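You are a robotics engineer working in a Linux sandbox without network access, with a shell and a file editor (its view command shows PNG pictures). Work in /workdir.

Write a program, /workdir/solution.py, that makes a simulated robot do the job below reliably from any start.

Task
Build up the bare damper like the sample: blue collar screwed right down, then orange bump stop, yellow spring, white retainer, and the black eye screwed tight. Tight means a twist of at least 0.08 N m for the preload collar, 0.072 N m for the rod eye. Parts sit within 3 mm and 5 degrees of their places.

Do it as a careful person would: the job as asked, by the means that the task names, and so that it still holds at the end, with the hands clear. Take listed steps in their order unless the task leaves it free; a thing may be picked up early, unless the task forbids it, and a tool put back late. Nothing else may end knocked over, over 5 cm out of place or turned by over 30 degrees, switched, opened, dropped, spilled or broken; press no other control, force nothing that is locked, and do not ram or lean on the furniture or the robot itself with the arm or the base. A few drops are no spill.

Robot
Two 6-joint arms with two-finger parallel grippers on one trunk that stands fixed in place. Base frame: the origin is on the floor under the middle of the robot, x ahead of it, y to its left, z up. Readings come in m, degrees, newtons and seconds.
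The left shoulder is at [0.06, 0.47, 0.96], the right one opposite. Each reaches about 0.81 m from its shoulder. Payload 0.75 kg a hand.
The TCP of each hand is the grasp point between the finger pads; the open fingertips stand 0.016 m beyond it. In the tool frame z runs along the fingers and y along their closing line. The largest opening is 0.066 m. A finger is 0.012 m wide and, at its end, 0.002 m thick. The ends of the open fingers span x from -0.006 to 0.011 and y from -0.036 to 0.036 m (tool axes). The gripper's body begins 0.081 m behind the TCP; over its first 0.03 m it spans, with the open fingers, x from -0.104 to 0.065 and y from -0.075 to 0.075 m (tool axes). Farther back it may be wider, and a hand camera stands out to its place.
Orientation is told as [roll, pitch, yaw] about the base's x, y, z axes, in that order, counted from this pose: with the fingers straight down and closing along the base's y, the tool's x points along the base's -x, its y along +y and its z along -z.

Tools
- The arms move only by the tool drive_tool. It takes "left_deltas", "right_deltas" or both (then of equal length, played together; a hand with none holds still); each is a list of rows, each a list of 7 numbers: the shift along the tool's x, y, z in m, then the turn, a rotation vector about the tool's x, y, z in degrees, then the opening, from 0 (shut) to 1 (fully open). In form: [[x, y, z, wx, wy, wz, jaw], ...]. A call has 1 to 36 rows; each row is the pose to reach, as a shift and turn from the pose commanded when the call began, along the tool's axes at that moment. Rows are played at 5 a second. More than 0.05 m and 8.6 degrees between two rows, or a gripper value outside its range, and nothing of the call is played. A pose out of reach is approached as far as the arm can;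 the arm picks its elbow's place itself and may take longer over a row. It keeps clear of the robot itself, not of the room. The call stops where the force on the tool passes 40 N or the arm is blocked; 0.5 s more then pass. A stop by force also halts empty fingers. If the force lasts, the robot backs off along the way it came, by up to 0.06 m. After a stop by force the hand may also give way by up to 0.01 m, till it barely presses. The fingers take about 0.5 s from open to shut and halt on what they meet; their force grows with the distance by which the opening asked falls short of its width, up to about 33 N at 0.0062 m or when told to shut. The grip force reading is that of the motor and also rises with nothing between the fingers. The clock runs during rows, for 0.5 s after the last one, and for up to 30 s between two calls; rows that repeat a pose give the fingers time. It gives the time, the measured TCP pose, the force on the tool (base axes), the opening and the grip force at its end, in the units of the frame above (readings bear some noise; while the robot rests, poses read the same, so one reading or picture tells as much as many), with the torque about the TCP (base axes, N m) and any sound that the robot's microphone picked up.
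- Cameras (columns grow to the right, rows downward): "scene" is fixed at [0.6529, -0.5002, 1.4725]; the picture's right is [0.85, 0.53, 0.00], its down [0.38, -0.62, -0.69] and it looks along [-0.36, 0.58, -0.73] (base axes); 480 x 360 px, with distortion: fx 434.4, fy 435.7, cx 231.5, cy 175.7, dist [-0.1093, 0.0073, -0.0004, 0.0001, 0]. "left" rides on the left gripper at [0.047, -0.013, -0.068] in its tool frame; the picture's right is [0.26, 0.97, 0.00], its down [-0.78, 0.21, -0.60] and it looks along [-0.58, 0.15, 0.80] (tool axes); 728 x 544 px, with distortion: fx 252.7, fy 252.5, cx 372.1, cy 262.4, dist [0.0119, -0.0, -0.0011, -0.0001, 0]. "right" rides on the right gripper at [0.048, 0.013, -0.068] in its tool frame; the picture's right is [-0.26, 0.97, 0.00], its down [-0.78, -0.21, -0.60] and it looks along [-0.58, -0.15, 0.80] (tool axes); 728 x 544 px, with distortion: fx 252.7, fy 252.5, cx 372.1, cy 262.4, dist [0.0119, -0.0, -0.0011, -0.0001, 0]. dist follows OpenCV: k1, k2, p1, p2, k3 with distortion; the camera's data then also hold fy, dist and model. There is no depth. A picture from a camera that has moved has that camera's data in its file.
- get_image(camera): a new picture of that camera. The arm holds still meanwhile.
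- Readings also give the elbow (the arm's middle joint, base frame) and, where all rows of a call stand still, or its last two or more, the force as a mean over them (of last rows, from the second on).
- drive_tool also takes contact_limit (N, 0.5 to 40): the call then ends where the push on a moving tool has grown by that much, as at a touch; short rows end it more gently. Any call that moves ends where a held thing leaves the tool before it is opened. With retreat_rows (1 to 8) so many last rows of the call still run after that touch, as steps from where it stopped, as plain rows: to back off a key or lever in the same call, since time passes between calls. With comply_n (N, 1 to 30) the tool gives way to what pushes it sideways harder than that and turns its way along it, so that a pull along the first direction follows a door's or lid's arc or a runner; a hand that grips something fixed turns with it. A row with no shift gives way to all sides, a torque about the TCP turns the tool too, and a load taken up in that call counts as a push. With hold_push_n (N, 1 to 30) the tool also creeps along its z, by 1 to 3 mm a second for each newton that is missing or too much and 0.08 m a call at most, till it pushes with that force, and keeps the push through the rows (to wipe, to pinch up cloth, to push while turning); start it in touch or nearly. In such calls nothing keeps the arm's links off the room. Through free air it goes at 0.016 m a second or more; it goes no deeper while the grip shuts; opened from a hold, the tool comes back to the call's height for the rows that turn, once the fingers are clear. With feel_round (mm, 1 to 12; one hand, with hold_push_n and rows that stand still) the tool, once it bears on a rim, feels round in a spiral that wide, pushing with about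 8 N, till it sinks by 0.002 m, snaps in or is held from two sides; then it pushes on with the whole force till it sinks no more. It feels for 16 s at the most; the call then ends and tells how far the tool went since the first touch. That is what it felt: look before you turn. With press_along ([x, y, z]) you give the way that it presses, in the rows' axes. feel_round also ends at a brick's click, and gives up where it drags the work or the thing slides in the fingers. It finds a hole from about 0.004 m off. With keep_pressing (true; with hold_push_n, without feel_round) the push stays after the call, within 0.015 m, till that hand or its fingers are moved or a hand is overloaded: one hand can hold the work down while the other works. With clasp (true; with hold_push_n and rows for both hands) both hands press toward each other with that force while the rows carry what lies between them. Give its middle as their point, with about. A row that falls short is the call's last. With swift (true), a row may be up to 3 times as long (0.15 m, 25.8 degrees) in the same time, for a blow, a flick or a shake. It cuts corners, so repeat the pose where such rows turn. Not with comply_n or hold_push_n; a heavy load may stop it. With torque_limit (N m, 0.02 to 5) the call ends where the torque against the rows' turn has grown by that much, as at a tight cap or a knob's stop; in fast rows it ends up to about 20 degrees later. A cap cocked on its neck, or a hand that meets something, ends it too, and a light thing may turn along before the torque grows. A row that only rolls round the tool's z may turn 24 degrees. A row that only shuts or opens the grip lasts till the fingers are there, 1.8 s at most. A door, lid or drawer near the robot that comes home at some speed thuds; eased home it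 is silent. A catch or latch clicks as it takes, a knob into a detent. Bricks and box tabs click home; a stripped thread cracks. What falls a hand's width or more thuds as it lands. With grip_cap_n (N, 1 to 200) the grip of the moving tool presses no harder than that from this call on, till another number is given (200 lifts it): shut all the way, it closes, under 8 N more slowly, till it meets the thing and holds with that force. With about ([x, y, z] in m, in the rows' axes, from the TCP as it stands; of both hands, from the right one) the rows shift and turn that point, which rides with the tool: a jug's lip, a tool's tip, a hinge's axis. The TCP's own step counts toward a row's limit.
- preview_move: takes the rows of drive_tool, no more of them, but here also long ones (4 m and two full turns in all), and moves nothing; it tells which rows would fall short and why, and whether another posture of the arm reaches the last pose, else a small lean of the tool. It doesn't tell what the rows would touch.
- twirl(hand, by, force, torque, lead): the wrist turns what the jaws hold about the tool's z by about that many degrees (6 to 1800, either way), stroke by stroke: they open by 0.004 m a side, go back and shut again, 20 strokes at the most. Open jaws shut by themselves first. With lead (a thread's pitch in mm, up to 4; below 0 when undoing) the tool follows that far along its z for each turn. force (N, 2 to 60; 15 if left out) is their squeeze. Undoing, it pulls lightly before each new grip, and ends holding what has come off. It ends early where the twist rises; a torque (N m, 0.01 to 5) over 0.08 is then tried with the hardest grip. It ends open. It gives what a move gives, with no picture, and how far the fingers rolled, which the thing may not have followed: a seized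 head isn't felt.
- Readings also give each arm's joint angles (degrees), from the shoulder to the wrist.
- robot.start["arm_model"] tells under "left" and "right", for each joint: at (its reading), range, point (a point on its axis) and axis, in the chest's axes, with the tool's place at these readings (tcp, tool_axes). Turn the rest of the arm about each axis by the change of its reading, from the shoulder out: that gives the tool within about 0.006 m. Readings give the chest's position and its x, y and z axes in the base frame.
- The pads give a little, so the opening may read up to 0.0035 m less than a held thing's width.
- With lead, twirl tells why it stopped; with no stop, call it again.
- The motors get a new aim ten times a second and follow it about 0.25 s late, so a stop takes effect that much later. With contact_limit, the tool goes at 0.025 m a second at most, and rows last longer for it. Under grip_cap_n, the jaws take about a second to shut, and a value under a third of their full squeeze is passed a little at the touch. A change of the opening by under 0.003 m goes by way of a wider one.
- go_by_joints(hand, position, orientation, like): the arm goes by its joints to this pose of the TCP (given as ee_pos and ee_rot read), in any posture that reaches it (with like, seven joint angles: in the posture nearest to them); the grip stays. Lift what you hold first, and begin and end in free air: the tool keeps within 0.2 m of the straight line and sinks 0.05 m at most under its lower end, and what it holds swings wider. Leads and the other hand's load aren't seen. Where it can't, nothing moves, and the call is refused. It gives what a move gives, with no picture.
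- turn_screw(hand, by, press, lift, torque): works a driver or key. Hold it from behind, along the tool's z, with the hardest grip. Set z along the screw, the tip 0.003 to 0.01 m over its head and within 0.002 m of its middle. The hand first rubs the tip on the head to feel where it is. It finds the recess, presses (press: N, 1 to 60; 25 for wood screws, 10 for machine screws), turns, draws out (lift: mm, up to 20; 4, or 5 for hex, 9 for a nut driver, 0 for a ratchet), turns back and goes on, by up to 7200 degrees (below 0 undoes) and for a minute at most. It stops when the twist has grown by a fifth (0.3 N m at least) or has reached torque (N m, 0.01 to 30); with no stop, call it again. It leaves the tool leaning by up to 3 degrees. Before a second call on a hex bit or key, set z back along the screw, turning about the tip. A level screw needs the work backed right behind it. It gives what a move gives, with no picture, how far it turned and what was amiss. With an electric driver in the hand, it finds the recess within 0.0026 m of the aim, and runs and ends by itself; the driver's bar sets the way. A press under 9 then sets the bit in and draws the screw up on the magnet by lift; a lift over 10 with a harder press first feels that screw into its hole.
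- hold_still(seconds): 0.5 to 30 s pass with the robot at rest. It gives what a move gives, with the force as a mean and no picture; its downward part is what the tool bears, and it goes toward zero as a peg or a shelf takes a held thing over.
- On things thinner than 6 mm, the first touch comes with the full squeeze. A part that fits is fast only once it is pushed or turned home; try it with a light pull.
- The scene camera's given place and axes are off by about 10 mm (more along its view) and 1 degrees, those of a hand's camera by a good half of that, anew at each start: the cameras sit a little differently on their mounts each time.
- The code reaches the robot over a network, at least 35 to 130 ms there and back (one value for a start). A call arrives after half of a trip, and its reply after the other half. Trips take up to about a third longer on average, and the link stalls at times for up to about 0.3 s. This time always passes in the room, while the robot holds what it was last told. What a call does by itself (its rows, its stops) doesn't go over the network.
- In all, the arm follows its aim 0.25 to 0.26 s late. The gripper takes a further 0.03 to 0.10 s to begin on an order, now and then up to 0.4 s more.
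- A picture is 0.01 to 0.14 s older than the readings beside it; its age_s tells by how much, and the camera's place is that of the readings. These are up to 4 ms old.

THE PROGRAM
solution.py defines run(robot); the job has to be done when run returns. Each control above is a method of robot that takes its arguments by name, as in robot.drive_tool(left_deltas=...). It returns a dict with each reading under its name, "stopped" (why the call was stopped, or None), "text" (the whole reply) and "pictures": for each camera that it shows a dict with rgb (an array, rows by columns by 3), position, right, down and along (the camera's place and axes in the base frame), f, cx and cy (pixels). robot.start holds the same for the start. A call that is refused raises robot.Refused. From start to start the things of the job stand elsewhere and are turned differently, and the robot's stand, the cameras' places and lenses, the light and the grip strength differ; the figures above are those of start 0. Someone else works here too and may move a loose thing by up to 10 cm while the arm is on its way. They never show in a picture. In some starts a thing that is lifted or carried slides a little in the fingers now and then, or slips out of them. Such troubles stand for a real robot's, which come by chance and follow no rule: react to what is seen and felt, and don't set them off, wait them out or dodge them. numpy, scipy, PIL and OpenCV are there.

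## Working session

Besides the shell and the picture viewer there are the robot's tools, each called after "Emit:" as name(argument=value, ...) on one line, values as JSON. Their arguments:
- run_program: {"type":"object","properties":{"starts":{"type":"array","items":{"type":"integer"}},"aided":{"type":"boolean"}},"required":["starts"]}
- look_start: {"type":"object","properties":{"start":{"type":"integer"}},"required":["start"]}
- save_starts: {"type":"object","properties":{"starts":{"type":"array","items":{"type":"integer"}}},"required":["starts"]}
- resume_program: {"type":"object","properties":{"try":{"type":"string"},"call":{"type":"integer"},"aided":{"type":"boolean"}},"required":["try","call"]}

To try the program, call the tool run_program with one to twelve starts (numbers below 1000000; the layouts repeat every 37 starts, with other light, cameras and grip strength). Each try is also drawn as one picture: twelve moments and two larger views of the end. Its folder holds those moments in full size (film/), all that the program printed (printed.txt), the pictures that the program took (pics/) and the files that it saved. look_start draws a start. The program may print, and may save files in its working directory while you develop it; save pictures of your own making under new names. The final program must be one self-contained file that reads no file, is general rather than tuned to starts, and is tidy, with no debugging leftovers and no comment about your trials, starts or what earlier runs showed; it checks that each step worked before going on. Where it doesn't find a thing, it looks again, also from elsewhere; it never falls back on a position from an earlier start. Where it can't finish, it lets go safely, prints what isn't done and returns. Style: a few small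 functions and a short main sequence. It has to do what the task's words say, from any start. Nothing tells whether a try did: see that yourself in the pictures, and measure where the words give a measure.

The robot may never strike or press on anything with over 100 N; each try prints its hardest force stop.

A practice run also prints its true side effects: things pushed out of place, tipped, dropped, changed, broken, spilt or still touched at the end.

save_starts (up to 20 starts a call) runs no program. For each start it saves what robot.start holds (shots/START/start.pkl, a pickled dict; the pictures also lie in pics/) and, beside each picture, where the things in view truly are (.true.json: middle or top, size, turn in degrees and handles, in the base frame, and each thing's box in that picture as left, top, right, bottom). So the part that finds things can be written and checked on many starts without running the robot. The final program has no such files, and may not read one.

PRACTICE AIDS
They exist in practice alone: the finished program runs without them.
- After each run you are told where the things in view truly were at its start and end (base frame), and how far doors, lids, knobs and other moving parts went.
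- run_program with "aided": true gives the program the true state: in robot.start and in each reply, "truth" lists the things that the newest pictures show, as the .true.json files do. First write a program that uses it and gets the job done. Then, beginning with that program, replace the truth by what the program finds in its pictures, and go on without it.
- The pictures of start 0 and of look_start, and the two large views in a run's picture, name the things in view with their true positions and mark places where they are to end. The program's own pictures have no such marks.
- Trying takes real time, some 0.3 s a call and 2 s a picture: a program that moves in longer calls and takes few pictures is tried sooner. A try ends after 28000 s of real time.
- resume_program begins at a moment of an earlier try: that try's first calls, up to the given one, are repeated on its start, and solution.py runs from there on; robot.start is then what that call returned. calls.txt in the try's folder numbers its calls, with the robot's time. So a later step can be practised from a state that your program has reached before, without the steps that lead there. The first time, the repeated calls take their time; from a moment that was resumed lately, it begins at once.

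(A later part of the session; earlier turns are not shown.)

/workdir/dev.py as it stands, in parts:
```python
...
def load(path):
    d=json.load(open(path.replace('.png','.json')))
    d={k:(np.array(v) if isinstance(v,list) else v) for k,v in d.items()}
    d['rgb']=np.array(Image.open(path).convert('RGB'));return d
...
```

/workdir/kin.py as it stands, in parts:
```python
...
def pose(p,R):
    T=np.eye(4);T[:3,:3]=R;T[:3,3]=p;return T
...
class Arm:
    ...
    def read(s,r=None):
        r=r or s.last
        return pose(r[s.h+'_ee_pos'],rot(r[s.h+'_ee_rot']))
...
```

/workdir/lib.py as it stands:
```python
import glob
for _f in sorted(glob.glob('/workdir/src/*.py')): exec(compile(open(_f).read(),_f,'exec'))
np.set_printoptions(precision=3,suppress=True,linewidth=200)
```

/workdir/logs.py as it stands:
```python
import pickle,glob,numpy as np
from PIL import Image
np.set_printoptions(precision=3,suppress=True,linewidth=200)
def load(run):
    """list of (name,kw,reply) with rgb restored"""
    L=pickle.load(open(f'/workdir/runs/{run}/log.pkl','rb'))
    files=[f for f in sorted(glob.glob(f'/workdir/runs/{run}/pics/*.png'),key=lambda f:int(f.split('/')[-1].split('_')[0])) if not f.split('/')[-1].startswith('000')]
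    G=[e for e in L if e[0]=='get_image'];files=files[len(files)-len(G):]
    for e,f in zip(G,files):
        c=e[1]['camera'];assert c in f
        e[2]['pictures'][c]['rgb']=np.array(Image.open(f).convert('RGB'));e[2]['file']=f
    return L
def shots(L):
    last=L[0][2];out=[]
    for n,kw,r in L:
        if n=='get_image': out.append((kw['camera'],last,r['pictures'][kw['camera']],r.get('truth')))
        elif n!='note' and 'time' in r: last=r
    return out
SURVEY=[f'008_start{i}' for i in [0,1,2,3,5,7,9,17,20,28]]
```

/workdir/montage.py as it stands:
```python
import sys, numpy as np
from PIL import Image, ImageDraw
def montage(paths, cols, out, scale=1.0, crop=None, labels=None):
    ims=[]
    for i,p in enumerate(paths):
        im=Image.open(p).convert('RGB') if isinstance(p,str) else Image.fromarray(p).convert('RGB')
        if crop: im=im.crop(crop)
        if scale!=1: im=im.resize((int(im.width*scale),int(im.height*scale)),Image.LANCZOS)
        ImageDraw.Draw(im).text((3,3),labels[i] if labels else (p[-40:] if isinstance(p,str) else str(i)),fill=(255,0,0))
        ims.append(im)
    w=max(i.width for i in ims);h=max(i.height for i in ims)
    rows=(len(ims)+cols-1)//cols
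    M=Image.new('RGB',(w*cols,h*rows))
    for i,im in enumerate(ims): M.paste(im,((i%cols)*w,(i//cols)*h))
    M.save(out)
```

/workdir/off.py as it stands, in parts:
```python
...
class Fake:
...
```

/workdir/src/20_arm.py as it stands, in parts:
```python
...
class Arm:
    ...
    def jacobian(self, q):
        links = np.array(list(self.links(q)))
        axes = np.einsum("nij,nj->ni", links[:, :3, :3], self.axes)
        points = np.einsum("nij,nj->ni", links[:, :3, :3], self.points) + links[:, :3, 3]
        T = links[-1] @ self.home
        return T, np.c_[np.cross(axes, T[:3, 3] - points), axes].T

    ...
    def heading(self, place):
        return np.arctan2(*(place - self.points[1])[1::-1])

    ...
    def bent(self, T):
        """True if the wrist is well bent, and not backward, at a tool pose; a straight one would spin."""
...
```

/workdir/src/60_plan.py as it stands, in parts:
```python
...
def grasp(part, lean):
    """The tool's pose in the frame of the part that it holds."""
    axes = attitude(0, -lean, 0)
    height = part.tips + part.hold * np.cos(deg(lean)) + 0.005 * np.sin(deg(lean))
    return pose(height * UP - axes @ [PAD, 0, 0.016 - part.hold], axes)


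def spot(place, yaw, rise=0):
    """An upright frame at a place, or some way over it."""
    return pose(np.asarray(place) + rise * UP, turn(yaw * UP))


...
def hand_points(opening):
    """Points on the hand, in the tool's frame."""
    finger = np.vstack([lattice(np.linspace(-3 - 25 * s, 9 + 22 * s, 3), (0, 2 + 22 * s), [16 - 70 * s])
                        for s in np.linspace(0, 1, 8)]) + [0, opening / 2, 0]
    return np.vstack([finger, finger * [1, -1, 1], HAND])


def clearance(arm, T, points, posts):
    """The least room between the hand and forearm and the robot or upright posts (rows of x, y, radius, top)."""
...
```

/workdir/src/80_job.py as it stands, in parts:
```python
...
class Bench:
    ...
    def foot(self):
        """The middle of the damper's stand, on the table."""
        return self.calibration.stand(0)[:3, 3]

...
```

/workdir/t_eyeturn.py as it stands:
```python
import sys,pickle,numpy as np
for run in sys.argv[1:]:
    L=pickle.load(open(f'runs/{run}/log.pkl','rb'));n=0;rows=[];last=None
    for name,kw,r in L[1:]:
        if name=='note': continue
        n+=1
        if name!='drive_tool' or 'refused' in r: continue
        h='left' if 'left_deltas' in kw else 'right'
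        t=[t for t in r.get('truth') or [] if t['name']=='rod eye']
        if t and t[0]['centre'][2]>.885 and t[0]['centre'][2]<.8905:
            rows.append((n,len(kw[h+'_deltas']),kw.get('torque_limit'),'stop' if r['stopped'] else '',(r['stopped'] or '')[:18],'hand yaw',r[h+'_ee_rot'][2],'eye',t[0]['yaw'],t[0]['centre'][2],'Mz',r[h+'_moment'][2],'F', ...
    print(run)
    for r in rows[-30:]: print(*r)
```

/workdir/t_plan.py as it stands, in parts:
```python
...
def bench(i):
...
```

```bash
cd /workdir; python t_eyeturn.py 031_start57 031_start47 030_start42 030_start57 2>&1 | cut -c1-150
```

```text
031_start57
449 5 None   hand yaw 86.6 eye -90.0 0.889 Mz 0.24 F [-0.5, 0.2, -4.4] 0.0073 21.9
450 5 None   hand yaw 84.8 eye -91.0 0.889 Mz 0.25 F [0.4, 0.5, -4.8] 0.0073 21.8
451 5 None   hand yaw 82.8 eye -93.0 0.889 Mz 0.31 F [-0.1, 1.4, -4.0] 0.0071 22.4
452 5 None   hand yaw 80.7 eye -95.0 0.889 Mz 0.25 F [-0.2, -0.5, -4.8] 0.0071 21.5
453 5 None   hand yaw 78.8 eye -96.0 0.889 Mz 0.3 F [-1.9, -0.7, -7.4] 0.0073 22.0
454 5 None   hand yaw 76.9 eye -98.0 0.889 Mz 0.26 F [-1.2, -0.2, -3.2] 0.0073 21.5
455 5 None   hand yaw 74.8 eye -100.0 0.889 Mz 0.27 F [5.6, 4.6, -1.3] 0.0073 21.9
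456 5 None   hand yaw 72.8 eye -102.0 0.889 Mz 0.32 F [7.4, 4.3, -0.1] 0.0073 21.6
457 5 None   hand yaw 70.8 eye -104.0 0.889 Mz 0.33 F [5.8, 4.8, -0.9] 0.0073 22.2
458 5 None   hand yaw 68.6 eye -106.0 0.889 Mz 0.3 F [5.6, 4.4, -2.6] 0.0073 21.8
459 5 None   hand yaw 66.8 eye -108.0 0.889 Mz 0.3 F [7.0, 4.7, -1.4] 0.0073 22.1
460 5 None   hand yaw 64.7 eye -109.0 0.889 Mz 0.3 F [-0.3, 0.5, -4.3] 0.0074 21.8
461 5 None   hand yaw 63.1 eye -111.0 0.889 Mz 0.29 F [5.0, 5.0, -1.3] 0.0074 21.7
462 5 None   hand yaw 61.1 eye -112.0 0.889 Mz 0.33 F [0.3, 1.3, -2.9] 0.0075 21.9
463 5 None   hand yaw 58.9 eye -114.0 0.889 Mz 0.3 F [1.7, -0.6, -1.9] 0.0073 21.7
464 5 None   hand yaw 56.7 eye -114.0 0.889 Mz 0.26 F [0.0, -1.6, -4.0] 0.0079 21.5
465 5 None   hand yaw 54.9 eye -115.0 0.889 Mz 0.32 F [0.4, -1.1, -3.8] 0.0079 22.2
466 5 None   hand yaw 52.6 eye -116.0 0.889 Mz 0.28 F [0.6, -0.8, -2.7] 0.0085 21.9
467 5 None   hand yaw 50.8 eye -117.0 0.889 Mz 0.3 F [9.4, 7.1, 0.7] 0.0088 22.5
468 5 None   hand yaw 48.7 eye -118.0 0.889 Mz 0.25 F [-0.1, -0.9, -1.8] 0.0088 22.4
469 5 None   hand yaw 46.7 eye -119.0 0.889 Mz 0.27 F [-0.3, -1.9, -2.7] 0.009 21.8
470 5 None   hand yaw 44.5 eye -120.0 0.889 Mz 0.32 F [8.4, 6.6, 0.3] 0.009 21.6
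471 5 None   hand yaw 42.9 eye -120.0 0.889 Mz 0.27 F [9.5, 6.7, 0.2] 0.0092 22.2
472 5 None   hand yaw 40.6 eye -121.0 0.889 Mz 0.27 F [10.6, 6.2, 0.0] 0.0098 22.7
473 5 None   hand yaw 38.3 eye -122.0 0.889 Mz 0.26 F [4.6, 3.4, -0.1] 0.0097 21.3
474 5 None   hand yaw 36.7 eye -123.0 0.889 Mz 0.25 F [3.7, 2.3, 0.3] 0.0098 22.0
475 5 None   hand yaw 34.5 eye -123.0 0.889 Mz 0.28 F [5.0, 3.7, -0.3] 0.0101 21.7
476 5 None   hand yaw 32.7 eye -124.0 0.889 Mz 0.32 F [2.8, 2.4, 0.5] 0.0102 21.9
477 5 None   hand yaw 30.2 eye -125.0 0.889 Mz 0.27 F [4.8, 1.2, 0.8] 0.0109 22.2
478 2 None   hand yaw 29.3 eye -125.0 0.889 Mz 0.0 F [3.7, 3.0, -2.0] 0.0296 0.0
031_start47
412 5 None   hand yaw 77.2 eye 78.0 0.889 Mz 0.37 F [-1.3, -1.2, -5.4] 0.0066 32.9
413 5 None   hand yaw 75.3 eye 77.0 0.889 Mz 0.33 F [1.4, 1.2, -4.5] 0.0068 32.7
414 5 None   hand yaw 73.1 eye 75.0 0.889 Mz 0.4 F [0.8, 0.7, -3.7] 0.0068 33.1
415 5 None   hand yaw 71.5 eye 73.0 0.889 Mz 0.4 F [-0.1, -2.0, -6.5] 0.0068 33.1
416 5 None   hand yaw 69.3 eye 71.0 0.889 Mz 0.36 F [-0.5, -0.4, -4.5] 0.0069 33.2
417 5 None   hand yaw 67.3 eye 70.0 0.889 Mz 0.38 F [-4.2, -5.7, -7.1] 0.0069 32.6
418 5 None   hand yaw 65.4 eye 68.0 0.889 Mz 0.43 F [0.8, 0.0, -3.6] 0.0069 33.1
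419 5 None   hand yaw 63.7 eye 66.0 0.889 Mz 0.39 F [-1.7, -1.2, -5.1] 0.0069 32.5
420 5 None   hand yaw 61.4 eye 64.0 0.889 Mz 0.39 F [1.4, -0.6, -5.2] 0.0069 33.9
421 5 None   hand yaw 59.4 eye 63.0 0.889 Mz 0.42 F [4.4, 2.6, -2.4] 0.0071 33.3
422 5 None   hand yaw 57.7 eye 61.0 0.889 Mz 0.45 F [9.2, 6.2, -0.7] 0.0071 33.0
423 5 None   hand yaw 55.6 eye 59.0 0.889 Mz 0.42 F [0.4, -1.1, -4.1] 0.0071 33.3
424 5 None   hand yaw 53.6 eye 57.0 0.889 Mz 0.4 F [1.4, 0.0, -3.2] 0.0075 32.4
425 5 None   hand yaw 51.6 eye 56.0 0.889 Mz 0.43 F [0.7, -1.2, -4.2] 0.0075 32.7
426 5 None   hand yaw 49.6 eye 54.0 0.889 Mz 0.4 F [2.0, 1.8, -1.8] 0.0076 33.1
427 5 None   hand yaw 47.5 eye 52.0 0.889 Mz 0.47 F [0.5, -0.4, -2.8] 0.0076 33.1
428 5 None   hand yaw 45.9 eye 51.0 0.889 Mz 0.47 F [1.9, 0.1, -3.1] 0.0077 33.6
429 5 None   hand yaw 43.8 eye 49.0 0.889 Mz 0.47 F [1.3, 0.4, -2.8] 0.0078 33.1
430 5 None   hand yaw 41.8 eye 48.0 0.889 Mz 0.47 F [2.0, -1.2, -3.5] 0.0077 33.1
431 5 None   hand yaw 39.8 eye 47.0 0.889 Mz 0.47 F [-3.1, -5.7, -6.1] 0.0072 33.2
432 5 None   hand yaw 37.6 eye 45.0 0.889 Mz 0.47 F [-5.4, -5.0, -5.7] 0.0082 33.5
433 5 None   hand yaw 35.8 eye 44.0 0.889 Mz 0.51 F [4.7, 3.9, -0.2] 0.0083 33.5
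434 5 None   hand yaw 33.7 eye 43.0 0.889 Mz 0.46 F [6.9, 3.4, 0.7] 0.0082 32.9
435 5 None   hand yaw 31.6 eye 42.0 0.889 Mz 0.45 F [7.2, 4.4, -0.2] 0.0083 32.8
436 5 None   hand yaw 29.9 eye 41.0 0.889 Mz 0.49 F [5.3, 3.9, 0.3] 0.0084 33.0
437 5 None   hand yaw 27.8 eye 40.0 0.889 Mz 0.47 F [-3.6, -4.4, -6.9] 0.0087 32.5
438 5 None   hand yaw 26.0 eye 39.0 0.889 Mz 0.49 F [5.9, 3.9, -0.6] 0.009 32.5
439 5 None   hand yaw 23.7 eye 38.0 0.889 Mz 0.48 F [5.8, 4.1, 0.5] 0.009 33.2
440 5 None   hand yaw 21.7 eye 37.0 0.889 Mz 0.45 F [5.9, 3.9, 0.2] 0.0097 33.4
441 2 None   hand yaw 21.7 eye 37.0 0.889 Mz -0.02 F [1.5, 0.9, 0.9] 0.0301 0.0
030_start42
342 2 None   hand yaw 119.8 eye 8.0 0.89 Mz -0.12 F [-11.4, -8.1, 0.1] 0.0134 27.6
343 21 0.05   hand yaw -30.1 eye -141.0 0.889 Mz 0.14 F [-6.5, -11.5, 0.0] 0.0134 28.3
344 2 None   hand yaw -30.1 eye -141.0 0.889 Mz 0.13 F [-4.0, -6.5, -1.3] 0.0276 0.0
345 21 None   hand yaw 119.9 eye -141.0 0.889 Mz -0.11 F [-11.6, -8.0, -0.7] 0.0276 0.0
346 2 None   hand yaw 120.2 eye -144.0 0.889 Mz -0.06 F [-7.2, -4.1, -0.1] 0.0132 27.5
347 21 0.05   hand yaw -29.8 eye 63.0 0.889 Mz 0.25 F [-5.4, -11.2, 0.3] 0.0131 28.1
348 2 None   hand yaw -29.9 eye 63.0 0.889 Mz 0.03 F [0.0, -1.3, -0.3] 0.0279 0.1
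349 21 None   hand yaw 119.9 eye 63.0 0.889 Mz -0.14 F [-11.7, -8.4, -1.0] 0.0279 0.0
350 2 None   hand yaw 120.1 eye 63.0 0.889 Mz 0.0 F [-6.2, -3.6, 0.1] 0.0138 27.6
351 21 0.05 stop stopped in row 6 ( hand yaw 81.4 eye 40.0 0.889 Mz -0.14 F [-6.5, -3.9, -4.6] 0.0132 28.5
352 2 None   hand yaw 81.5 eye 40.0 0.889 Mz 0.12 F [3.1, 2.2, 0.5] 0.028 0.0
353 6 None   hand yaw 120.0 eye 40.0 0.889 Mz -0.13 F [-12.3, -8.0, -1.9] 0.028 0.1
354 2 None   hand yaw 120.3 eye 40.0 0.889 Mz -0.13 F [-10.2, -5.6, 0.9] 0.0132 28.2
355 9 0.05 stop stopped in row 3 ( hand yaw 117.6 eye 31.0 0.889 Mz -0.22 F [-8.5, -5.5, -6.6] 0.0132 28.4
356 2 None   hand yaw 118.0 eye 31.0 0.889 Mz -0.09 F [-2.7, -0.5, -1.2] 0.0282 0.1
357 1 None   hand yaw 120.2 eye 31.0 0.889 Mz -0.13 F [-13.4, -8.4, -1.9] 0.0282 0.1
358 2 None   hand yaw 120.3 eye 32.0 0.889 Mz -0.09 F [-10.8, -6.6, -0.3] 0.0137 28.2
359 17 0.2   hand yaw 70.2 eye 22.0 0.889 Mz 0.13 F [13.0, 10.3, 0.3] 0.0133 27.3
360 2 None   hand yaw 70.1 eye 22.0 0.889 Mz -0.05 F [-3.2, -2.4, -0.2] 0.0277 0.1
361 7 None   hand yaw 119.6 eye 22.0 0.889 Mz -0.15 F [-12.1, -8.1, -1.5] 0.0277 0.0
362 3 None   hand yaw 119.7 eye 22.0 0.889 Mz -0.1 F [-12.8, -8.3, -1.3] 0.0277 0.0
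363 2 None   hand yaw 119.7 eye 22.0 0.889 Mz -0.12 F [-13.0, -8.9, -0.2] 0.0133 28.0
364 17 0.2 stop stopped in row 5 ( hand yaw 109.4 eye 21.0 0.889 Mz -0.28 F [-4.3, -1.6, -6.4] 0.0132 27.9
365 2 None   hand yaw 109.6 eye 21.0 0.889 Mz 0.13 F [2.4, 1.2, 0.4] 0.0279 0.1
366 2 None   hand yaw 120.0 eye 21.0 0.889 Mz -0.1 F [-11.8, -7.6, -0.7] 0.0279 0.1
367 2 None   hand yaw 120.1 eye 21.0 0.889 Mz -0.08 F [-7.8, -4.3, 0.1] 0.0137 27.7
368 17 0.2   hand yaw 69.8 eye 17.0 0.889 Mz 0.17 F [11.2, 9.8, -0.6] 0.0134 28.2
369 2 None   hand yaw 69.8 eye 17.0 0.889 Mz 0.12 F [2.7, 2.1, 0.3] 0.0282 0.1
371 5 None   hand yaw 69.8 eye 17.0 0.889 Mz -0.06 F [-0.3, -0.6, -6.0] 0.0282 0.1
372 15 None   hand yaw -0.5 eye 17.0 0.889 Mz 0.01 F [5.0, 3.0, 1.6] 0.0282 0.0
030_start57
311 2 None   hand yaw 116.5 eye -91.0 0.89 Mz 0.09 F [-5.2, -3.4, 4.7] 0.0134 22.3
312 21 0.05   hand yaw -34.3 eye 118.0 0.889 Mz 0.08 F [-5.8, -8.6, 0.1] 0.0134 21.2
313 2 None   hand yaw -34.5 eye 118.0 0.889 Mz -0.01 F [1.2, 2.2, 0.3] 0.0275 0.0
314 21 None   hand yaw 115.3 eye 118.0 0.889 Mz -0.13 F [-11.3, -5.8, -0.8] 0.0275 0.0
315 2 None   hand yaw 115.9 eye 117.0 0.889 Mz -0.15 F [-12.6, -6.4, 0.4] 0.0132 21.9
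316 21 0.05   hand yaw -34.5 eye -33.0 0.889 Mz 0.11 F [-8.7, -13.2, 1.2] 0.0132 22.4
317 2 None   hand yaw -34.7 eye -33.0 0.889 Mz -0.06 F [2.0, 2.4, 1.3] 0.0278 0.0
318 21 None   hand yaw 115.4 eye -32.0 0.889 Mz -0.15 F [-11.2, -6.2, -0.6] 0.0278 0.1
319 2 None   hand yaw 115.7 eye -32.0 0.889 Mz -0.13 F [-13.0, -7.3, 0.7] 0.0135 22.0
320 21 0.05 stop stopped in row 6 ( hand yaw 78.2 eye -56.0 0.889 Mz -0.18 F [-4.4, -0.3, -6.8] 0.0131 22.3
321 2 None   hand yaw 78.4 eye -56.0 0.889 Mz 0.0 F [3.0, 1.4, 1.2] 0.0281 0.0
322 5 None   hand yaw 114.8 eye -56.0 0.889 Mz -0.13 F [-11.2, -6.6, -0.2] 0.0281 0.0
323 2 None   hand yaw 115.3 eye -56.0 0.889 Mz -0.11 F [-11.4, -6.0, 2.0] 0.0132 21.7
324 9 0.05 stop stopped in row 3 ( hand yaw 112.5 eye -62.0 0.889 Mz -0.14 F [-7.8, -4.0, -4.8] 0.0132 21.5
325 2 None   hand yaw 112.7 eye -62.0 0.889 Mz 0.02 F [1.2, 1.0, 0.6] 0.0279 0.1
326 1 None   hand yaw 115.0 eye -62.0 0.889 Mz -0.07 F [-10.8, -5.5, -1.9] 0.0279 0.1
327 3 None   hand yaw 115.3 eye -62.0 0.889 Mz -0.08 F [-4.1, -1.2, 1.9] 0.0279 0.0
328 2 None   hand yaw 115.2 eye -62.0 0.889 Mz 0.1 F [-0.7, -0.6, 3.4] 0.013 22.6
329 17 0.2   hand yaw 63.8 eye -75.0 0.889 Mz 0.07 F [9.2, 4.1, 1.6] 0.0131 21.6
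330 2 None   hand yaw 63.7 eye -75.0 0.889 Mz 0.09 F [2.3, 1.8, 0.9] 0.0284 0.1
331 7 None   hand yaw 115.2 eye -75.0 0.889 Mz -0.12 F [-10.2, -6.2, -0.7] 0.0284 0.0
332 2 None   hand yaw 115.4 eye -75.0 0.889 Mz -0.14 F [-10.7, -5.8, 0.1] 0.0132 21.8
333 17 0.2 stop stopped in row 8 ( hand yaw 93.6 eye -81.0 0.889 Mz -0.09 F [-3.4, -1.1, -3.4] 0.013 21.6
334 2 None   hand yaw 93.6 eye -82.0 0.889 Mz 0.03 F [2.3, 1.6, 0.0] 0.0279 0.0
335 3 None   hand yaw 114.9 eye -82.0 0.889 Mz -0.12 F [-10.7, -5.4, -0.8] 0.0279 0.0
336 2 None   hand yaw 115.1 eye -82.0 0.889 Mz -0.13 F [-9.2, -5.1, 0.2] 0.0135 22.6
337 17 0.2 stop stopped in row 8 ( hand yaw 94.5 eye -82.0 0.889 Mz -0.17 F [-2.8, -1.0, -0.3] 0.0132 22.3
338 2 None   hand yaw 95.0 eye -82.0 0.889 Mz -0.09 F [-1.8, -0.6, -0.5] 0.0281 0.0
340 5 None   hand yaw 94.0 eye -82.0 0.889 Mz -0.12 F [-0.2, -1.3, -5.4] 0.0281 0.1
341 22 None   hand yaw -1.2 eye -82.0 0.889 Mz 0.05 F [5.9, 2.7, 3.8] 0.0281 0.1
```

```bash
cd /workdir; cat > t_j7.py <<'E'
import sys,pickle,numpy as np
from lib import *
from off import Fake
from PIL import Image,ImageDraw
for run in sys.argv[1:]:
    L=pickle.load(open(f'runs/{run}/log.pkl','rb'));R=Fake(L[0][2]);arms={h:Arm(R,h) for h in('left','right')};n=0;tot=None;prev=None;rows=[]
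    for name,kw,r in L[1:]:
        if name=='note': continue
        n+=1
        if name!='drive_tool' or 'refused' in r: continue
        h='left' if 'left_deltas' in kw else 'right'
        t=[t for t in r.get('truth') or [] if t['name']=='rod eye']
        if not t: continue
        t=t[0]
        if tot is not None: tot+=(prev-t['yaw']+60)%360-60
        elif 'torque_limit' in kw and .885<t['centre'][2]<.8955: tot=(prev-t['yaw']+60)%360-60
        prev=t['yaw']
        if tot and tot>1300:
            a=arms[h];a.read(r);T,J=a.jacobian(a.q);tau=J.T@np.r_[r[h+'_ft_force'],r[h+'_moment']]
            rows.append((n,tot,r[h+'_ee_rot'][2],tau[5],r[h+'_moment'][2],r[h+'_grip_width'],r[h+'_gripper_force'],len(kw[h+'_deltas']),r[h+'_ee_pos'][2]))
    rows=np.array(rows);print(run)
    for k in range(0,len(rows),6):
        s=rows[k:k+6];print(int(s[0,0]),'tot',s[:,1].astype(int),'tau7',s[:,3].round(2),'w',(s[:,5]*1000).round(1),'z',s[0,8])
E
python t_j7.py 031_start57 031_start47
```

```text
031_start57
344 tot [1336 1336 1336 1336 1336 1336] tau7 [ 0.04  0.01 -0.01  0.03  0.   -0.01] w [12.7 28.1 28.1 28.1 28.1 28.1] z 0.8965
350 tot [1336 1336 1336 1336 1336 1336] tau7 [-0.04 -0.02  0.    0.03  0.06  0.02] w [28.1 28.1 28.1 28.1 28.1 28.1] z 0.8965
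356 tot [1336 1336 1336 1336 1336 1341] tau7 [ 0.03  0.02 -0.01 -0.02 -0.02 -0.02] w [28.1 28.1 28.1 28.1 13.7 13.7] z 0.8948
362 tot [1348 1354 1359 1366 1371 1378] tau7 [-0.05 -0.05 -0.05  0.   -0.01 -0.03] w [13.7 13.7 13.7 13.7 13.7 13.7] z 0.8967
368 tot [1384 1390 1396 1401 1408 1414] tau7 [-0.07 -0.05 -0.09 -0.1  -0.12 -0.08] w [13.7 13.7 13.7 13.7 13.7 13.7] z 0.8968
374 tot [1420 1425 1431 1435 1435 1435] tau7 [-0.14 -0.09 -0.11 -0.13 -0.09 -0.07] w [13.7 13.7 13.7 13.7 13.7 13.4] z 0.8966
380 tot [1435 1436 1440 1445 1450 1450] tau7 [-0.04 -0.1  -0.07 -0.12 -0.15  0.01] w [12.9 12.8 12.8 12.8 12.8 29.9] z 0.8961
386 tot [1450 1450 1450 1450 1450 1453] tau7 [ 0.04  0.01  0.04  0.04 -0.1  -0.18] w [29.9 29.9 29.9 13.1 13.  13. ] z 0.8948
392 tot [1458 1462 1465 1465 1466 1466] tau7 [-0.15 -0.19 -0.19 -0.14 -0.14 -0.12] w [13.  13.  13.1 13.7 13.8 13.8] z 0.898
398 tot [1466 1466 1467 1467 1469 1470] tau7 [-0.05 -0.04 -0.13 -0.12 -0.17 -0.19] w [13.6 13.  12.9 12.9 13.5 13.6] z 0.8989
404 tot [1471 1471 1471 1471 1471 1472] tau7 [-0.13 -0.09 -0.09 -0.03 -0.07 -0.13] w [13.7 13.7 13.7 13.3 12.8 12.8] z 0.8999
410 tot [1473 1474 1474 1475 1475 1475] tau7 [-0.16 -0.1  -0.14 -0.13 -0.03  0.04] w [13.1 13.4 13.4 13.9 29.8 29.8] z 0.9005
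416 tot [1475 1475 1475 1475 1475 1475] tau7 [ 0.01 -0.04  0.03  0.03 -0.01 -0.04] w [29.8  6.8 30.1 30.1 30.1 30.1] z 0.9086
422 tot [1475 1475 1475 1475 1475 1475] tau7 [-0.04 -0.04 -0.02  0.05 -0.06  0.03] w [30.1 13.7 29.9 29.9 29.9  6.6] z 0.9106
428 tot [1475 1475 1474 1473 1472 1472] tau7 [0.04 0.07 0.14 0.1  0.14 0.16] w [6.5 6.5 6.5 6.6 6.6 6.6] z 0.9118
434 tot [1470 1470 1468 1467 1467 1468] tau7 [ 0.13  0.12  0.11  0.15 -0.08 -0.15] w [6.6 6.6 6.6 6.6 6.5 6.6] z 0.9121
440 tot [1469 1471 1473 1475 1476 1478] tau7 [-0.16 -0.18 -0.19 -0.15 -0.19 -0.19] w [6.6 6.6 6.6 6.6 6.6 6.6] z 0.9122
446 tot [1480 1482 1483 1485 1486 1488] tau7 [-0.18 -0.19 -0.24 -0.25 -0.26 -0.32] w [6.6 7.2 7.2 7.3 7.3 7.1] z 0.9123
452 tot [1490 1491 1493 1495 1497 1499] tau7 [-0.26 -0.31 -0.27 -0.27 -0.32 -0.33] w [7.1 7.3 7.3 7.3 7.3 7.3] z 0.9127
458 tot [1501 1503 1504 1506 1507 1509] tau7 [-0.3  -0.3  -0.31 -0.29 -0.33 -0.31] w [7.3 7.3 7.4 7.4 7.5 7.3] z 0.913
464 tot [1509 1510 1511 1512 1513 1514] tau7 [-0.27 -0.33 -0.29 -0.29 -0.26 -0.28] w [7.9 7.9 8.5 8.8 8.8 9. ] z 0.9133
470 tot [1515 1515 1516 1517 1518 1518] tau7 [-0.32 -0.26 -0.26 -0.25 -0.25 -0.27] w [ 9.   9.2  9.8  9.7  9.8 10.1] z 0.9134
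476 tot [1519 1520 1520] tau7 [-0.32 -0.27  0.  ] w [10.2 10.9 29.6] z 0.9137
031_start47
306 tot [1332 1332 1332 1332 1332 1332] tau7 [-0.03  0.02 -0.04  0.03  0.01 -0.04] w [12.7 28.  28.  28.  28.  28. ] z 0.8956
312 tot [1332 1332 1332 1332 1332 1332] tau7 [-0.02 -0.03 -0.04  0.04 -0.    0.03] w [28. 28. 28. 28. 28. 28.] z 0.8978
318 tot [1332 1332 1332 1332 1337 1344] tau7 [ 0.01 -0.03  0.01 -0.01 -0.04 -0.06] w [28.  28.  28.  13.4 13.4 13.4] z 0.8945
324 tot [1349 1355 1362 1368 1374 1380] tau7 [-0.06 -0.03 -0.06 -0.06 -0.06 -0.04] w [13.4 13.4 13.4 13.4 13.4 13.4] z 0.8955
330 tot [1386 1392 1398 1404 1410 1416] tau7 [-0.08 -0.05 -0.02 -0.15 -0.1  -0.07] w [13.4 13.4 13.4 13.4 13.4 13.4] z 0.8954
336 tot [1422 1428 1434 1440 1446 1452] tau7 [-0.1  -0.11 -0.11 -0.14 -0.07 -0.09] w [13.4 13.4 13.4 13.4 13.4 13.4] z 0.8954
342 tot [1457 1464 1469 1475 1475 1475] tau7 [-0.12 -0.13 -0.18 -0.19 -0.02  0.01] w [13.4 13.4 13.4 13.4 30.1 30.1] z 0.8954
348 tot [1475 1475 1475 1475 1475 1480] tau7 [ 0.07  0.06  0.01  0.03  0.01 -0.15] w [30.1 30.1 30.1 30.1 13.3 13.3] z 0.8955
354 tot [1486 1492 1498 1503 1505 1506] tau7 [-0.21 -0.23 -0.2  -0.27 -0.21 -0.17] w [13.3 13.3 13.2 13.2 13.3 13.4] z 0.8965
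360 tot [1507 1507 1507 1508 1510 1515] tau7 [-0.18 -0.15 -0.11 -0.18 -0.29 -0.29] w [13.3 13.1 12.7 12.7 12.7 12.7] z 0.8974
366 tot [1520 1521 1522 1522 1523 1523] tau7 [-0.26 -0.28 -0.3  -0.25 -0.2  -0.12] w [12.8 13.1 13.4 13.5 13.5 13.3] z 0.8976
372 tot [1524 1524 1525 1529 1530 1530] tau7 [-0.12 -0.14 -0.25 -0.29 -0.28 -0.01] w [13.1 13.  13.1 13.1 13.3 30.1] z 0.8982
378 tot [1530 1530 1530 1530 1530 1530] tau7 [ 0.02 -0.06 -0.01 -0.   -0.01 -0.  ] w [30.1  6.6 29.7 29.7 29.7 29.7] z 0.9094
384 tot [1530 1530 1530 1530 1530 1530] tau7 [-0.06 -0.01 -0.01 -0.01  0.04  0.08] w [13.5 29.9 29.9 29.9 29.9 29.9] z 0.9089
390 tot [1530 1530 1529 1529 1528 1527] tau7 [-0.04  0.09  0.14  0.16  0.19  0.14] w [6.5 6.5 6.5 6.5 6.5 6.5] z 0.9101
396 tot [1526 1526 1525 1524 1523 1523] tau7 [ 0.2   0.16  0.15  0.19  0.16 -0.06] w [6.5 6.5 6.5 6.5 6.5 6.5] z 0.9102
402 tot [1523 1525 1526 1527 1529 1531] tau7 [-0.17 -0.21 -0.27 -0.28 -0.35 -0.31] w [6.5 6.5 6.5 6.5 6.5 6.5] z 0.9104
408 tot [1532 1534 1536 1538 1540 1541] tau7 [-0.33 -0.32 -0.31 -0.33 -0.37 -0.33] w [6.5 6.6 6.6 6.6 6.6 6.8] z 0.9105
414 tot [1543 1545 1547 1548 1550 1552] tau7 [-0.4  -0.4  -0.36 -0.38 -0.43 -0.38] w [6.8 6.8 6.9 6.9 6.9 6.9] z 0.9107
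420 tot [1554 1555 1557 1559 1561 1562] tau7 [-0.39 -0.42 -0.45 -0.41 -0.4  -0.43] w [6.9 7.1 7.1 7.1 7.5 7.5] z 0.911
426 tot [1564 1566 1567 1569 1570 1571] tau7 [-0.4  -0.47 -0.47 -0.47 -0.47 -0.47] w [7.6 7.6 7.7 7.8 7.7 7.2] z 0.9111
432 tot [1573 1574 1575 1576 1577 1578] tau7 [-0.46 -0.51 -0.46 -0.46 -0.5  -0.46] w [8.2 8.3 8.2 8.3 8.4 8.7] z 0.9112
438 tot [1579 1580 1581 1581] tau7 [-0.49 -0.49 -0.46  0.02] w [ 9.   9.   9.7 30.1] z 0.9113
```

```bash
cd /workdir; cat t_plan3.py; cat off.py; ls shots | tr '\n' ' '; ls shots/5 shots/5/pics
```

```text
from t_plan import *
import lib,collections
rng=np.random.default_rng(int(sys.argv[1]));N=collections.Counter()
for i in range(int(sys.argv[1])%2,37,2):
    B=bench(i)
    if B is None: continue
    g=GRID[::40,::40].reshape(-1,2);B.bare=g[(g[:,0]>.22)&(g[:,0]<.6)&(abs(g[:,1])<.35)]
    o=[];t0=time.time()
    for p in PARTS:
        keep=B.places[p];s=''
        for k in range(3):
            q=keep
            while k:
                a=rng.uniform(0,6.28);q=keep+rng.uniform(.06,.1)*np.array([np.cos(a),np.sin(a),0]);P=B.posts(p)
                if (norm(P[:,:2]-q[:2],axis=1)-P[:,2]-p.radius).min()>0.008 and q[0]>.22: break
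            B.places[p]=q;relay=[]
            lib.print=lambda *a:relay.append(a);B.bring=lambda *a:None;B.withdraw=lambda *a:None
            B.set_out(p);c,h,y=B.plan(p,B.places[p])
            kind='NONE' if h is None else 'relay' if relay else 'direct';N[kind,k>0]+=1
            s+=' NONE%s'%q[:2].round(2) if h is None else ' %3.1f%s'%(c+(relay[0][3] if relay else 0),'R' if relay else ' ')
        o.append(s)
        B.calibration.covers[0].append((p.radius,p.seat,p.seat+p.height));del B.places[p]
    print(str(i).ljust(2),B.foot[:2].round(2),'|'.join(o),round(time.time()-t0),flush=True)
print(N)
from lib import *
import logs,time,pickle,sys
from montage import montage
class Fake:
    def __init__(s,start): s.start=start
def replay(run):
    L=logs.load(run);R=Fake(L[0][2]);arms=[Arm(R,'right'),Arm(R,'left')];vs=[]
    for h,r,p,t in logs.shots(L):
        a=arms[h=='left'];a.read(r);v=View(a,p);v.truth=t;vs.append(v)
    return L,arms,vs
def u8(im): return (np.clip(im*215,0,255)).astype(np.uint8)
def show(view,pts,sc=5,box=None,pad=12,cols=((255,0,0),(0,255,0),(0,255,255))):
    if box is None:
        al=np.vstack(pts);lo=al.min(0)-pad;hi=al.max(0)+pad;box=(max(0,int(lo[0])),max(0,int(lo[1])),min(728,int(hi[0])),min(544,int(hi[1])))
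    im=cv2.resize(view.rgb[box[1]:box[3],box[0]:box[2]].astype(np.uint8),None,fx=sc,fy=sc,interpolation=cv2.INTER_CUBIC)
    for P,c in zip(pts,cols):
        for u in P: cv2.circle(im,tuple(((u+.5-box[:2])*sc-.5).round().astype(int).tolist()),1,c,-1)
    return im
def pe(e): return f'{np.degrees(e[:6]).round(2)} {(e[6:9]*1000).round(1)} {np.degrees(e[9:]).round(2)}'
def views_of(run,ck='survey'):
    "bench at a checkpoint and all views of the run (calibrated), each with .n (call number), .truth, .file"
    import harness
    b=harness.load(None,run,ck);L=logs.load(run);vs=[];last=L[0][2];n=0
    for name,kw,r in L[1:]:
        if name=='note': continue
        n+=1
        if name=='get_image':
            a=b.arms[kw['camera']=='left'];a.read(last);v=View(a,r['pictures'][kw['camera']]);v.n=n;v.truth={t['name']:t for t in r.get('truth') or []};v.file=r['file'];vs.append(v)
        elif 'time' in r: last=r
    return b,vs
0 1 10 11 12 13 14 15 16 17 18 19 2 20 21 22 23 24 25 26 27 28 29 3 30 31 32 33 34 35 36 4 5 6 7 8 9 shots/5:
pics
start.pkl

shots/5/pics:
000_left.json
000_left.png
000_left.true.json
000_right.json
000_right.png
000_right.true.json
000_scene.json
000_scene.png
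000_scene.true.json
```

```bash
cd /workdir; cat t_plan.py; cat > t_head.py <<'E'
from t_plan import *
import lib
def ranges(B,arm,lean,span):
    hold,points,runs=pose(HEAD*UP)@grasp(EYE,lean),hand_points(0.034),[[]]
    posts=B.posts(damper=False);foot=B.foot
    for yaw in arm.heading(foot)+deg(np.arange(-span,span+1,5)):
        low,high=(spot(foot,yaw,r)@hold for r in(EYE.seat,EYE.seat+.01))
        if max(map(arm.overreach,(low,high)))<0 and arm.bent(low) and clearance(arm,low,points,posts)>0.012: runs[-1].append(yaw)
        else: runs.append([])
    return max(runs,key=len)
for i in range(37):
    B=bench(i)
    if B is None: continue
    B.places={};o=[];cov=np.zeros(180,bool)
    for arm in B.arms:
        rs=[ranges(B,arm,l,110) for l in (5,15,25,35,45)]
        o.append('%.2f '%norm((B.foot-arm.points[1])[:2])+' '.join('%3d'%(5*max(0,len(r)-1)) for r in rs))
        r=max(rs,key=len)
        if r: cov[np.arange(round(np.degrees(r[0]))+20,round(np.degrees(r[-1]))+20)%180]=True
    print(str(i).ljust(2),B.foot[:2].round(2),' | '.join(o),'cover',cov.sum())
E
python t_head.py
```

```text
from off import *
import dev
s=pickle.load(open('shots/0/start.pkl','rb'));R=Fake(s)
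NAMES=dict(zip(PARTS,['preload collar','bump stop','coil spring','spring retainer','rod eye']))
def bench(i):
    T=dev.truth(i);B=Bench(R);C=Calibration.__new__(Calibration);B.calibration=C
    import json
    rotd=i in (0,13,22,29,17);a=np.pi/4*rotd;Rz=turn(a*UP)[:2,:2]
    for n,off in [('tester knob',(-.2355,-.145)),('tester switch',(-.205,-.15)),('servo tester',(-.2465,-.145))]:
        if n in T: d=np.array(T[n][0]['centre'][:2])+Rz@off;break
    else: return None
    C.stands=np.array([[*d,a],[*(d+Rz@(.025,-.175)),a]]);C.covers=[[],[BUILT]]
    if any(NAMES[p] not in T for p in PARTS): return None
    B.places={p:np.r_[T[NAMES[p]][0]['centre'][:2],TABLE] for p in PARTS}
    B.clutter=np.array([[*(d+Rz@o),r,.055] for o,r in [((.14,-.095),.05),((.145,-.2),.05),((.14,.09),.02),((.14,.125),.02),((.133,.178),.016),((.133,.226),.016)]])
    return B
if __name__=='__main__':
  for i in range(37):
    B=bench(i)
    if B is None: print(i,'?');continue
    o=[];t0=time.time()
    for p in PARTS:
        c,arm,lean,yaw,yaws=B.plan(p)
        o.append('%4.1f %s%2d %4d [%3d]'%(c,arm.name[0],lean,np.degrees(yaw-arm.heading(B.places[p])).round(),np.degrees(yaws[-1]-yaws[0]).round()))
        B.calibration.covers[0].append((p.radius,p.seat,p.seat+p.height));del B.places[p]
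    print(str(i).ljust(2),B.foot[:2].round(2),' | '.join(o),round(time.time()-t0,1))
0  [ 0.48 -0.  ] 0.63   0  30 100 120 130 | 0.63   0   0  90 120 130 cover 180
1  [ 0.43 -0.04] 0.57 210 180 180 180  70 | 0.63   0   0  90 120 130 cover 180
2  [0.48 0.01] 0.64   0   0  80 110 120 | 0.63   0  30 100 120 130 cover 180
3  [ 0.44 -0.09] 0.53 220 220 220 210  85 | 0.67   0   0   0  70  90 cover 180
4  [ 0.44 -0.09] 0.53 220 220 220 210  85 | 0.67   0   0   0  70  90 cover 180
5  [ 0.43 -0.09] 0.53 220 220 220 210  85 | 0.67   0   0   0  70  90 cover 180
6  [ 0.48 -0.14] 0.54 220 220 220 210  85 | 0.74   0   0   0   0   0 cover 180
8  [0.44 0.01] 0.61   0  90 130 140  65 | 0.59   0 130 150 150  70 cover 180
10 [ 0.44 -0.14] 0.50 220 220 220 220  90 | 0.72   0   0   0   0  50 cover 180
11 [0.48 0.01] 0.64   0   0  80 110 120 | 0.63   0  20 100 120 130 cover 180
13 [ 0.48 -0.  ] 0.63   0  30 100 120 130 | 0.63   0   0  90 120 130 cover 180
14 [ 0.43 -0.04] 0.57 210 180 180 180  70 | 0.63   0   0  90 120 130 cover 180
17 [0.48 0.07] 0.68   0   0   0  60  90 | 0.58 130 160 170 170  75 cover 180
19 [ 0.43 -0.04] 0.57 210 180 180 180  70 | 0.63   0   0  90 120 130 cover 180
20 [ 0.44 -0.14] 0.50 220 220 220 220  90 | 0.72   0   0   0   0  50 cover 180
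21 [ 0.48 -0.09] 0.57 210 180 180 180  70 | 0.70   0   0   0   0  60 cover 180
22 [ 0.48 -0.  ] 0.63   0  30 100 120 130 | 0.63   0   0  90 120 130 cover 180
28 [0.44 0.06] 0.65   0   0  60 100 110 | 0.56 220 220 200 190  80 cover 180
29 [ 0.48 -0.  ] 0.63   0  30 100 120 130 | 0.63   0   0  90 120 130 cover 180
30 [0.44 0.01] 0.61   0  90 130 140  65 | 0.59   0 130 150 150  70 cover 180
33 [ 0.44 -0.14] 0.50 220 220 220 220  90 | 0.72   0   0   0   0  50 cover 180
34 [ 0.44 -0.14] 0.50 220 220 220 220  90 | 0.72   0   0   0   0  50 cover 180
36 [ 0.44 -0.14] 0.50 220 220 220 220  90 | 0.72   0   0   0   0  50 cover 180
```

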